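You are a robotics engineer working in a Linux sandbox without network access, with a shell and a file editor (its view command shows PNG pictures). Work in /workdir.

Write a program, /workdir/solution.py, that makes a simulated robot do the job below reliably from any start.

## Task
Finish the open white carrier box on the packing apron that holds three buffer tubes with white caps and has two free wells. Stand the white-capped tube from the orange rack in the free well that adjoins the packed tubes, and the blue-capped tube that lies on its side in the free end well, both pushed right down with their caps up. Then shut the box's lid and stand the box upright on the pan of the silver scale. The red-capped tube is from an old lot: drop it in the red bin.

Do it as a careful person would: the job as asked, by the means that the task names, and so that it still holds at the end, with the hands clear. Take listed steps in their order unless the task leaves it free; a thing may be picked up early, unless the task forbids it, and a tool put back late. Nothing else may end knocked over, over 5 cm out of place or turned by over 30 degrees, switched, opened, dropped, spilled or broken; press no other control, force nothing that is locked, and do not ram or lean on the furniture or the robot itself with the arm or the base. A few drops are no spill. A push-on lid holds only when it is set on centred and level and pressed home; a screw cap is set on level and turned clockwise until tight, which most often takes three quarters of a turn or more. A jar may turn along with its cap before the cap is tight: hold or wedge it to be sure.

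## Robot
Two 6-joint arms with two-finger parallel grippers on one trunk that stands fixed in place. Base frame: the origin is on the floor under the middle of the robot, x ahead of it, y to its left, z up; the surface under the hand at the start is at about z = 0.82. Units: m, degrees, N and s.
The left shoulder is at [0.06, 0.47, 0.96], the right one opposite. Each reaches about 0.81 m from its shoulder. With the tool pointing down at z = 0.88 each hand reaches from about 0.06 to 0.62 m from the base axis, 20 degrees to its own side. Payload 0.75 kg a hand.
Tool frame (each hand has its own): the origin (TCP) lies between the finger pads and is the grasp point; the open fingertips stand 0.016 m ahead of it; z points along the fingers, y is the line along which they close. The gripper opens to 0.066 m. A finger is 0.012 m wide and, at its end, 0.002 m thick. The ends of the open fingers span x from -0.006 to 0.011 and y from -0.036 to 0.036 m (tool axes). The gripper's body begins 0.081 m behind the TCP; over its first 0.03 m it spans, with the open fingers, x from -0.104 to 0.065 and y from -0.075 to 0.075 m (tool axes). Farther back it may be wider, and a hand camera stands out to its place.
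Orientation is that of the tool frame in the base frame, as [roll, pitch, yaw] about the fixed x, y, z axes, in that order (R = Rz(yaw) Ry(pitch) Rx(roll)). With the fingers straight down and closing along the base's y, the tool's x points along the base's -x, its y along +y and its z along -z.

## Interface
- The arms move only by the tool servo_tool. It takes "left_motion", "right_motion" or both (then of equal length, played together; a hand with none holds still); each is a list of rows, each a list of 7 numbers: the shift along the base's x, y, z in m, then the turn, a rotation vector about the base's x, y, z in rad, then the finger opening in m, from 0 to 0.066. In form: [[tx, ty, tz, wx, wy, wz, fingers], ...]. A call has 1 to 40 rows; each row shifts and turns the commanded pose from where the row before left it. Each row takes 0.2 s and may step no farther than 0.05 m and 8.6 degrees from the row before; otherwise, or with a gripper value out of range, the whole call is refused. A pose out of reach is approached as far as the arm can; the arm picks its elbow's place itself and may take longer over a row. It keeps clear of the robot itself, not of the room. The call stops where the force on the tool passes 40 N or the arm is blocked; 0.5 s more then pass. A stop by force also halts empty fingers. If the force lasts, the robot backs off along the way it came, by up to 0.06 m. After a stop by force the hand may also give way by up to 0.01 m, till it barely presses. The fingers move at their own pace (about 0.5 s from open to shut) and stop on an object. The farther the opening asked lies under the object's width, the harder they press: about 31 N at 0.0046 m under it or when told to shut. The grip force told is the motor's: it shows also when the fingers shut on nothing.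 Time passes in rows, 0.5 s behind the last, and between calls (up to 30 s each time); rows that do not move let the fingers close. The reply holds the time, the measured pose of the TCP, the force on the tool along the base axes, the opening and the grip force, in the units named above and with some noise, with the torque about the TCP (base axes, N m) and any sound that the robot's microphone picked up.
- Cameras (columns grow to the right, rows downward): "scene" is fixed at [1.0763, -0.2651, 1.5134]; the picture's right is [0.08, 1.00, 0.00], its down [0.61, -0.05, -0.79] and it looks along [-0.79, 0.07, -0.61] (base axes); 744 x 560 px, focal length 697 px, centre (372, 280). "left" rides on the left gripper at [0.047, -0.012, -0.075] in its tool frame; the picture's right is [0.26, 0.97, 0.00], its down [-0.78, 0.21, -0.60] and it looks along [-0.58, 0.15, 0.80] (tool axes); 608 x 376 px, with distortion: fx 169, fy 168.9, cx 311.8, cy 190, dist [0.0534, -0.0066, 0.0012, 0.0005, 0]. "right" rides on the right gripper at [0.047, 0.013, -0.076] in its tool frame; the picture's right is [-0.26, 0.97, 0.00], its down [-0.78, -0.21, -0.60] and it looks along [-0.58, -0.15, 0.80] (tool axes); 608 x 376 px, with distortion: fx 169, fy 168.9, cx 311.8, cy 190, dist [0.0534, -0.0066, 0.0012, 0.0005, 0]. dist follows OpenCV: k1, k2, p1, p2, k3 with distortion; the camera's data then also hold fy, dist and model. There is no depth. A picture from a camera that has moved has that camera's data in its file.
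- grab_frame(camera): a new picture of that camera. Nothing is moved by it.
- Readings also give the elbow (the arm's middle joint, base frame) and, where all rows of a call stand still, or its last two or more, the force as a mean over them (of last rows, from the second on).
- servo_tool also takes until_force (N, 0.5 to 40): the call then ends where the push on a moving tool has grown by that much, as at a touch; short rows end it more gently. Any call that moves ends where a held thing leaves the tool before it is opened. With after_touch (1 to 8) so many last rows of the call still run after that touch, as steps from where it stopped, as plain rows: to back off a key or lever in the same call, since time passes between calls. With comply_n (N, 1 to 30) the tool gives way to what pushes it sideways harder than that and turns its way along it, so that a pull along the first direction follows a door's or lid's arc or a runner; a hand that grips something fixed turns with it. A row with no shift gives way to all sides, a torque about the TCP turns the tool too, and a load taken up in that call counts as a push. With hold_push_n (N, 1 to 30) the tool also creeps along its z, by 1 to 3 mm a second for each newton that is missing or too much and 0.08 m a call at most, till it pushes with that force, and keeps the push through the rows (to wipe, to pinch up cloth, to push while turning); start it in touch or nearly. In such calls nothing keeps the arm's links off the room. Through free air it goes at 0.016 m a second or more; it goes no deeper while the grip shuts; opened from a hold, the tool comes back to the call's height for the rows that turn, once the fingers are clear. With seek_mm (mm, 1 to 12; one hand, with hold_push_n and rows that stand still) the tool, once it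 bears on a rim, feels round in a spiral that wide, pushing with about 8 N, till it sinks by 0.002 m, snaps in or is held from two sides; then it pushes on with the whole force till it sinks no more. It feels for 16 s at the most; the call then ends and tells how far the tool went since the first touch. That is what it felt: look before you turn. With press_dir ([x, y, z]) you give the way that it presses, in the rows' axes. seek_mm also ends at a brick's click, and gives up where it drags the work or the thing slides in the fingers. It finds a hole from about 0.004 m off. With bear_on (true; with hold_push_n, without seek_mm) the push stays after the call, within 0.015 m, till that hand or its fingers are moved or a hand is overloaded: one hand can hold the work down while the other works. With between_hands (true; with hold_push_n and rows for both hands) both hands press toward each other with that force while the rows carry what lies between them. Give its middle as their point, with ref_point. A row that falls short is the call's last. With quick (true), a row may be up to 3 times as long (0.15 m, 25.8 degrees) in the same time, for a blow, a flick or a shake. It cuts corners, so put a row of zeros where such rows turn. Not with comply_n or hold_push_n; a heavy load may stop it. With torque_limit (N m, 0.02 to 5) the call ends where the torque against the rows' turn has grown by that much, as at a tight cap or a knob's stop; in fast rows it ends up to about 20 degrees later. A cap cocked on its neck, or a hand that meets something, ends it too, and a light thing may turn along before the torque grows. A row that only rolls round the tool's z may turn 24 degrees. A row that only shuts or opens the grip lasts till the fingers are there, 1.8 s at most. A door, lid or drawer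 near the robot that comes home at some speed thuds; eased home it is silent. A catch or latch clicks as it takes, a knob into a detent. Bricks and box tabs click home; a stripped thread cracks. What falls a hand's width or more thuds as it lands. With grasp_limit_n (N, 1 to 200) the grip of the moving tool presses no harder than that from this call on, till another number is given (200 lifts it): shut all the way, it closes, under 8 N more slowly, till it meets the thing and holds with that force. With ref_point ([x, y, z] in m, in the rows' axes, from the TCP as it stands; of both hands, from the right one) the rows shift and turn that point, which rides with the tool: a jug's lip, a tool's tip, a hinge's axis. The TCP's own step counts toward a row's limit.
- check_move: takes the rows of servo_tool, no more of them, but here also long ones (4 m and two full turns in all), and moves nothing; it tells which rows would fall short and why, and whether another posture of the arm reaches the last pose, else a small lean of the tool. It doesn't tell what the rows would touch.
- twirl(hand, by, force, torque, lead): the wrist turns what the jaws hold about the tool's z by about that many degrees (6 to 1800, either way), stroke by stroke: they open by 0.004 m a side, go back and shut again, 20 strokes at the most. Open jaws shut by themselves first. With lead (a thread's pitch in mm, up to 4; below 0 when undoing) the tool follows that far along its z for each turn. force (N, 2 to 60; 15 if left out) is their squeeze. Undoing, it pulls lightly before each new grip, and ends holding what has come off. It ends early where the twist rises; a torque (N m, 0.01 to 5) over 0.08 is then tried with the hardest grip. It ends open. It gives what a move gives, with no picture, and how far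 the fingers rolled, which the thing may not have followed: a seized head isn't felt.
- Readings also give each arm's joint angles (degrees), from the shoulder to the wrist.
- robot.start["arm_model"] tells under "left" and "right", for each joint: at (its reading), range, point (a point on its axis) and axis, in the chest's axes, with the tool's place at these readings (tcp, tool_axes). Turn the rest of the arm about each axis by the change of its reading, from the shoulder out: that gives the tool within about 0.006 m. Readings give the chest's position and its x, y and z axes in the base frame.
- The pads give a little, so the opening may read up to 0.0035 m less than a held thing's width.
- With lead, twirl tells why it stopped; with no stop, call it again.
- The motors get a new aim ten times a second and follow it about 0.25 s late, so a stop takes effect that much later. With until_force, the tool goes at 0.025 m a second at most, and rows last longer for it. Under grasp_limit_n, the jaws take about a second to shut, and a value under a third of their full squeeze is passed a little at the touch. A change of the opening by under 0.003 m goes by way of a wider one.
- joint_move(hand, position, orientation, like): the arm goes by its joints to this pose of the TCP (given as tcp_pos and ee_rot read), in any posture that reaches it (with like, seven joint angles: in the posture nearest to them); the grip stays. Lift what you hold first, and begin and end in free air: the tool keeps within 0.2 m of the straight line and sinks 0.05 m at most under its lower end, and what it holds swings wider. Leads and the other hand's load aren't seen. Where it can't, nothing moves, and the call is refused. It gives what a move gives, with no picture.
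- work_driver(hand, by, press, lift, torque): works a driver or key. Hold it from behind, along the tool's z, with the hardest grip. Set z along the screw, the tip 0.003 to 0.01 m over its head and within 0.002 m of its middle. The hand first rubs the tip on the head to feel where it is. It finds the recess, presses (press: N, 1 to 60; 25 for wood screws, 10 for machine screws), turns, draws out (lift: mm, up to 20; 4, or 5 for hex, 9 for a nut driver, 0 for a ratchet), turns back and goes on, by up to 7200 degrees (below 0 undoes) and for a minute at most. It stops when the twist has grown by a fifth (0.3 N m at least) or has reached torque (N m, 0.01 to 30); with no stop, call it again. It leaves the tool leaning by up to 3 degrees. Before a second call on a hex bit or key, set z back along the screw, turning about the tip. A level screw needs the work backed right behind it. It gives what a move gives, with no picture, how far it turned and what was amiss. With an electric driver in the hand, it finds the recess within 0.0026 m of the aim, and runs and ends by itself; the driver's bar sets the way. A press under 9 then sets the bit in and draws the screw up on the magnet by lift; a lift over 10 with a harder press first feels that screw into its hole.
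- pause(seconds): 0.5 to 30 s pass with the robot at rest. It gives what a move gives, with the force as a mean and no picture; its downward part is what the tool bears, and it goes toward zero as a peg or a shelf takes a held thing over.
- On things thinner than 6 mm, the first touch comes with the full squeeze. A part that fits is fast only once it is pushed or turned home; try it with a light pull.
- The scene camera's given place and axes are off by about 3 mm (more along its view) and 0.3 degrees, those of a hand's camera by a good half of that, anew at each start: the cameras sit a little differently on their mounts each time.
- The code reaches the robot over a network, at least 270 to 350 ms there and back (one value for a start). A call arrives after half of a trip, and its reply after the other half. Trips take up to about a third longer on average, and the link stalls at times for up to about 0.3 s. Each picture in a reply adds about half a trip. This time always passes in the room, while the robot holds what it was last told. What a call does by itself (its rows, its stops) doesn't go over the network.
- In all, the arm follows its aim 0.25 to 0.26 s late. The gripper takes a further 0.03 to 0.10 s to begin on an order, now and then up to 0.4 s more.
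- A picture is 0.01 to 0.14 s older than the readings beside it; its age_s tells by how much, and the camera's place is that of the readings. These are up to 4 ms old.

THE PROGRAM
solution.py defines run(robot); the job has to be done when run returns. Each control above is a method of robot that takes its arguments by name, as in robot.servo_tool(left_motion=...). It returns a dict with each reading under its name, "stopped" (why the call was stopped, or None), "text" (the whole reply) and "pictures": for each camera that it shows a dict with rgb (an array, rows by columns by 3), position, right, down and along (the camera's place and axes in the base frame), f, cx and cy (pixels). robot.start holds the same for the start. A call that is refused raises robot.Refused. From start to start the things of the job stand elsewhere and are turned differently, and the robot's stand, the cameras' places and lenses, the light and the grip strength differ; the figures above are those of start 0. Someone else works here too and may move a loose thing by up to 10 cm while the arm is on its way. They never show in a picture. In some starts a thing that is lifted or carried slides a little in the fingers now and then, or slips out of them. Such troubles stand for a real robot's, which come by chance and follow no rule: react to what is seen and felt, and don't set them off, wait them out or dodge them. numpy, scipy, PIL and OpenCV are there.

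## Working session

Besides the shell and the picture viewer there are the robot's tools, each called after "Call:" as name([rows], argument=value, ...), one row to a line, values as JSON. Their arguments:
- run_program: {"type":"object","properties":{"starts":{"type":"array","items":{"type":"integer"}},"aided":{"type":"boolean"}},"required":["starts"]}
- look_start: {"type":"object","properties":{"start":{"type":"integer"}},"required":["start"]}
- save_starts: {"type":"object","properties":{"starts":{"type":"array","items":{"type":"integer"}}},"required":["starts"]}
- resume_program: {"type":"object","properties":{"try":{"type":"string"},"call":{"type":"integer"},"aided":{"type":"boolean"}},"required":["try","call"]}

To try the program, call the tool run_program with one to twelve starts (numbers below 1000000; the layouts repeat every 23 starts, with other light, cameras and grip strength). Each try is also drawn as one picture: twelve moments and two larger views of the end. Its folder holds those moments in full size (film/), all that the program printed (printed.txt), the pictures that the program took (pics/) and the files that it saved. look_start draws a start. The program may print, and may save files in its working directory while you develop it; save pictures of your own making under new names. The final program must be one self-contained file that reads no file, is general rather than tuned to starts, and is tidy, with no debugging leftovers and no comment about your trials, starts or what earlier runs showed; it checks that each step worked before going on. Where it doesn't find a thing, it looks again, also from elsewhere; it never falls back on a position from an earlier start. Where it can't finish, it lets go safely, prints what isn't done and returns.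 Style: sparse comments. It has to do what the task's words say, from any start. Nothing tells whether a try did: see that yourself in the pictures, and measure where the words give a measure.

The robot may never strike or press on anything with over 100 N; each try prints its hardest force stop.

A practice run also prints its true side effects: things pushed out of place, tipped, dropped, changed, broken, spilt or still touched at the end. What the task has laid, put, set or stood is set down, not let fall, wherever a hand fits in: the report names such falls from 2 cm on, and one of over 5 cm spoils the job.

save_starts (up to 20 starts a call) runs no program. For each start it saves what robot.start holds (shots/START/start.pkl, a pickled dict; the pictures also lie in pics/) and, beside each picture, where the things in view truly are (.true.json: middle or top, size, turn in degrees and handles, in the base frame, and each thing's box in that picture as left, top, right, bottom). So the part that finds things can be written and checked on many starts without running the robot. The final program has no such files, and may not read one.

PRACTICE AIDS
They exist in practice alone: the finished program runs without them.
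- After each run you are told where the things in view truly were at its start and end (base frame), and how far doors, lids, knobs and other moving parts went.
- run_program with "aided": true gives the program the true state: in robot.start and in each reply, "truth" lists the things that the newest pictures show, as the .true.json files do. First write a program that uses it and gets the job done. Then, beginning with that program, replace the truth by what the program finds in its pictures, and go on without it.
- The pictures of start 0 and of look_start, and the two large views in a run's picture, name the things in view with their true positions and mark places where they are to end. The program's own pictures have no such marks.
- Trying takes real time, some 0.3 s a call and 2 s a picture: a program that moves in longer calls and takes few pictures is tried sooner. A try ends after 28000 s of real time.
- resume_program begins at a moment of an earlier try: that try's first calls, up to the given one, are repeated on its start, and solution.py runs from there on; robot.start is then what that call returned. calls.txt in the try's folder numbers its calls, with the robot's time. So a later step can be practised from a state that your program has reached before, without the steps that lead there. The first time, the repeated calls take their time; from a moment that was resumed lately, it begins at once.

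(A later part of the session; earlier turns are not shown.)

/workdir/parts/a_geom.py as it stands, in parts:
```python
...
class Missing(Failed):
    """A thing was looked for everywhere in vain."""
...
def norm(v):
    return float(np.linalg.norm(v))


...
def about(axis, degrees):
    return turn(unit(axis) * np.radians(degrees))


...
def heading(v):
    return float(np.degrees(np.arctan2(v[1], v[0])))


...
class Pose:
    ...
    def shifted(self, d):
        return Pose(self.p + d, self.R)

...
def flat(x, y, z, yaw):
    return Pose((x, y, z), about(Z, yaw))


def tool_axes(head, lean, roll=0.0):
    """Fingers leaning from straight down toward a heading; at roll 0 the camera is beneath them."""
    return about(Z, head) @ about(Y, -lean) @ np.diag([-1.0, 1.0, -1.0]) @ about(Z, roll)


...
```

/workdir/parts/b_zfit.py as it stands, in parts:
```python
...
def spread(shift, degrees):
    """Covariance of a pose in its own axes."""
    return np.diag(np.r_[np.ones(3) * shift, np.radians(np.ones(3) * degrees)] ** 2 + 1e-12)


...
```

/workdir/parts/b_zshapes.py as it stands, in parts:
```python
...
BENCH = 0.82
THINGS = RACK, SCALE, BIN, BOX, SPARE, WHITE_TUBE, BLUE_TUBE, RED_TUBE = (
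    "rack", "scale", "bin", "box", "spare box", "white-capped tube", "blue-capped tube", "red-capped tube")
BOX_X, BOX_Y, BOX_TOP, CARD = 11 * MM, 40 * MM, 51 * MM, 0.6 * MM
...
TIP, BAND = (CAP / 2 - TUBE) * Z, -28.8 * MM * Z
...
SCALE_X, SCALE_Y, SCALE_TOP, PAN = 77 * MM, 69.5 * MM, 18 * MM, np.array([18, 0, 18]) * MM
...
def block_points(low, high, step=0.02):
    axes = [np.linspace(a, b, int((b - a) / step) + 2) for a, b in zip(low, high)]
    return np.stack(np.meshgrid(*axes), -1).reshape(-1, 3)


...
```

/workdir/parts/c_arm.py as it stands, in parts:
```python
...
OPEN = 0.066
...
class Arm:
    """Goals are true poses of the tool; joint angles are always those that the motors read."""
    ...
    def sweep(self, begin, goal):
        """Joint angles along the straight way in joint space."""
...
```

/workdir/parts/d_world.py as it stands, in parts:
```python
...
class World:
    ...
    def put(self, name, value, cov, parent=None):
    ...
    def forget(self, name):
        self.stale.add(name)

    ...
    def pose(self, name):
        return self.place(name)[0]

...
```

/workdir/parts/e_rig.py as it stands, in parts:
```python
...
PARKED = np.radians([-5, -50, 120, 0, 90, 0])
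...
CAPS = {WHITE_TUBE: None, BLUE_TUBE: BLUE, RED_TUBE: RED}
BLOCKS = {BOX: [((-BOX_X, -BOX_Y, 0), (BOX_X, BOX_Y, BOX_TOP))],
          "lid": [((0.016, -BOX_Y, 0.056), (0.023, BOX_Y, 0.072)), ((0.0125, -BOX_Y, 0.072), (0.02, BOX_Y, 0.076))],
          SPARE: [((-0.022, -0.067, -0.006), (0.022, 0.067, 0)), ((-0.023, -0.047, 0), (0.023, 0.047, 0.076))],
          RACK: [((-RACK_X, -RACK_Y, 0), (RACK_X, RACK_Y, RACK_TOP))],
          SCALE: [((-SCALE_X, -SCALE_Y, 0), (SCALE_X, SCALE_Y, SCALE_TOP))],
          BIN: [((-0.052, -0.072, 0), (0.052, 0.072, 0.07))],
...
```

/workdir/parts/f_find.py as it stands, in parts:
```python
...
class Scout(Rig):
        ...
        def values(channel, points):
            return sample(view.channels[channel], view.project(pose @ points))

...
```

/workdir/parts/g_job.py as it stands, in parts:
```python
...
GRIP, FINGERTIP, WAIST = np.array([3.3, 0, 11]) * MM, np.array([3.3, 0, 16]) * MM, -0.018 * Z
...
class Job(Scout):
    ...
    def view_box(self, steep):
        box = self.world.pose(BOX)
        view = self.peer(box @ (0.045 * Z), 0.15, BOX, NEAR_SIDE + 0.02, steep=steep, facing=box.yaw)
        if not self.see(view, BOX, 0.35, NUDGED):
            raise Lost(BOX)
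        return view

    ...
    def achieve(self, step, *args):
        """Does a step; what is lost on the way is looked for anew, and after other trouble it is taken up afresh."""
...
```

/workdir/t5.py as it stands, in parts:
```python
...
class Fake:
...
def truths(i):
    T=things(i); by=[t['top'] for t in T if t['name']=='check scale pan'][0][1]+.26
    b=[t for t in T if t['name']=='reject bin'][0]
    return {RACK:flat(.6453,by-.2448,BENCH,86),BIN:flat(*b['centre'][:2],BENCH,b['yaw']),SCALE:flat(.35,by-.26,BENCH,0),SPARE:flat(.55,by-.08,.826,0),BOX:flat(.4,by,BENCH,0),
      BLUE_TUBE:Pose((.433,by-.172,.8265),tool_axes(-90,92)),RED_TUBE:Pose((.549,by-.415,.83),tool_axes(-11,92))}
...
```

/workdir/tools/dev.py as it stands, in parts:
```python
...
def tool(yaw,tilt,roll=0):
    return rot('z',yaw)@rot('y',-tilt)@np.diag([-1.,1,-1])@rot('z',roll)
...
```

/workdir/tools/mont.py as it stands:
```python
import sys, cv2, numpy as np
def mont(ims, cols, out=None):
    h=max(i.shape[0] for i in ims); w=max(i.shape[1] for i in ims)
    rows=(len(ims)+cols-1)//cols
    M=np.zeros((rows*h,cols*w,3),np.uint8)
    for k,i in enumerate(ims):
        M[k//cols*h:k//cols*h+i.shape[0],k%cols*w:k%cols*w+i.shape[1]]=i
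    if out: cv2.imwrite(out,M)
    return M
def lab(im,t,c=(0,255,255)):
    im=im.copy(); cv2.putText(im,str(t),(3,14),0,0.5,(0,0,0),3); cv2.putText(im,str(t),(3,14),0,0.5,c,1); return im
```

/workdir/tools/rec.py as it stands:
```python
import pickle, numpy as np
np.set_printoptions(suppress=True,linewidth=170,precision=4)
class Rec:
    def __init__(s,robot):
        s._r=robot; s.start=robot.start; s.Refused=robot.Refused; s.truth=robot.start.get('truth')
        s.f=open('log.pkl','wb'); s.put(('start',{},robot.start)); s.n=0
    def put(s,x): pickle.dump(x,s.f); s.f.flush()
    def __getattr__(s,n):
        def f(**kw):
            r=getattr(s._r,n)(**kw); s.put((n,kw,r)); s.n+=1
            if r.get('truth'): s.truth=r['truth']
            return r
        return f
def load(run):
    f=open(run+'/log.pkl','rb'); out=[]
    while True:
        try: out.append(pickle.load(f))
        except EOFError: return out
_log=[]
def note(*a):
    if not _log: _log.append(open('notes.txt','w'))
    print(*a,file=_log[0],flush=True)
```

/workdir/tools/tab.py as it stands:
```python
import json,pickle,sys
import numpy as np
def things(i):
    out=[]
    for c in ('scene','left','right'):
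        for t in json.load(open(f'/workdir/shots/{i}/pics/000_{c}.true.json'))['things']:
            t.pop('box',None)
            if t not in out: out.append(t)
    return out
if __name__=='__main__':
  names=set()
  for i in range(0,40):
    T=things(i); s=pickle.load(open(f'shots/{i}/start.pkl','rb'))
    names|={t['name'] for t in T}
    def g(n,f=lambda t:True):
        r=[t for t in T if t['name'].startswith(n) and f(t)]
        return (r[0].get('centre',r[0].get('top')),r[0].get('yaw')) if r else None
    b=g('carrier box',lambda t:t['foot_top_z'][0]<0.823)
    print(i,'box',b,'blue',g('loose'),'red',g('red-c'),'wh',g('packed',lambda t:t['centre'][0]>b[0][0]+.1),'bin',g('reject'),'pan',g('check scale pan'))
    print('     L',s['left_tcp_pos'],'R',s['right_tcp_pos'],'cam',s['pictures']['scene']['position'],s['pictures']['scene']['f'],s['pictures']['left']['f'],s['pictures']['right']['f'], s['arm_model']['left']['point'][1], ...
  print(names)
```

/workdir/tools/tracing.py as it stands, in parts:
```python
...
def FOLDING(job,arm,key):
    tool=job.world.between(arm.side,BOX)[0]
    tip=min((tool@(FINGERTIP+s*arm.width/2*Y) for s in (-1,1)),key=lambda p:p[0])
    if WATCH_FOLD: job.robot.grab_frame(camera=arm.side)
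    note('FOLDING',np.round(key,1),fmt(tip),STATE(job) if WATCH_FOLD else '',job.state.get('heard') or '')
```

View /workdir/runs/040_start250/film.png

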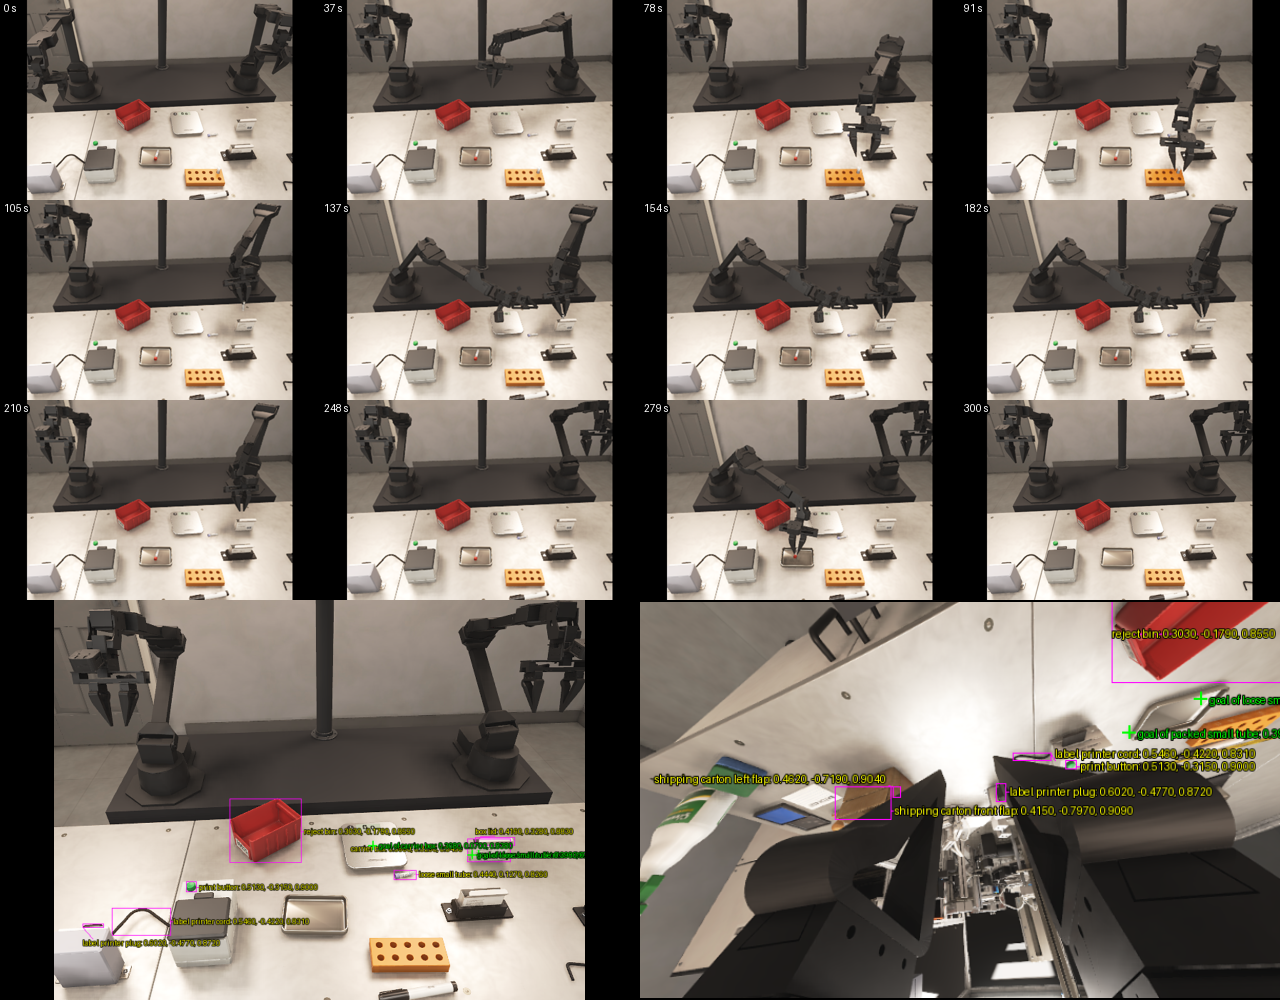

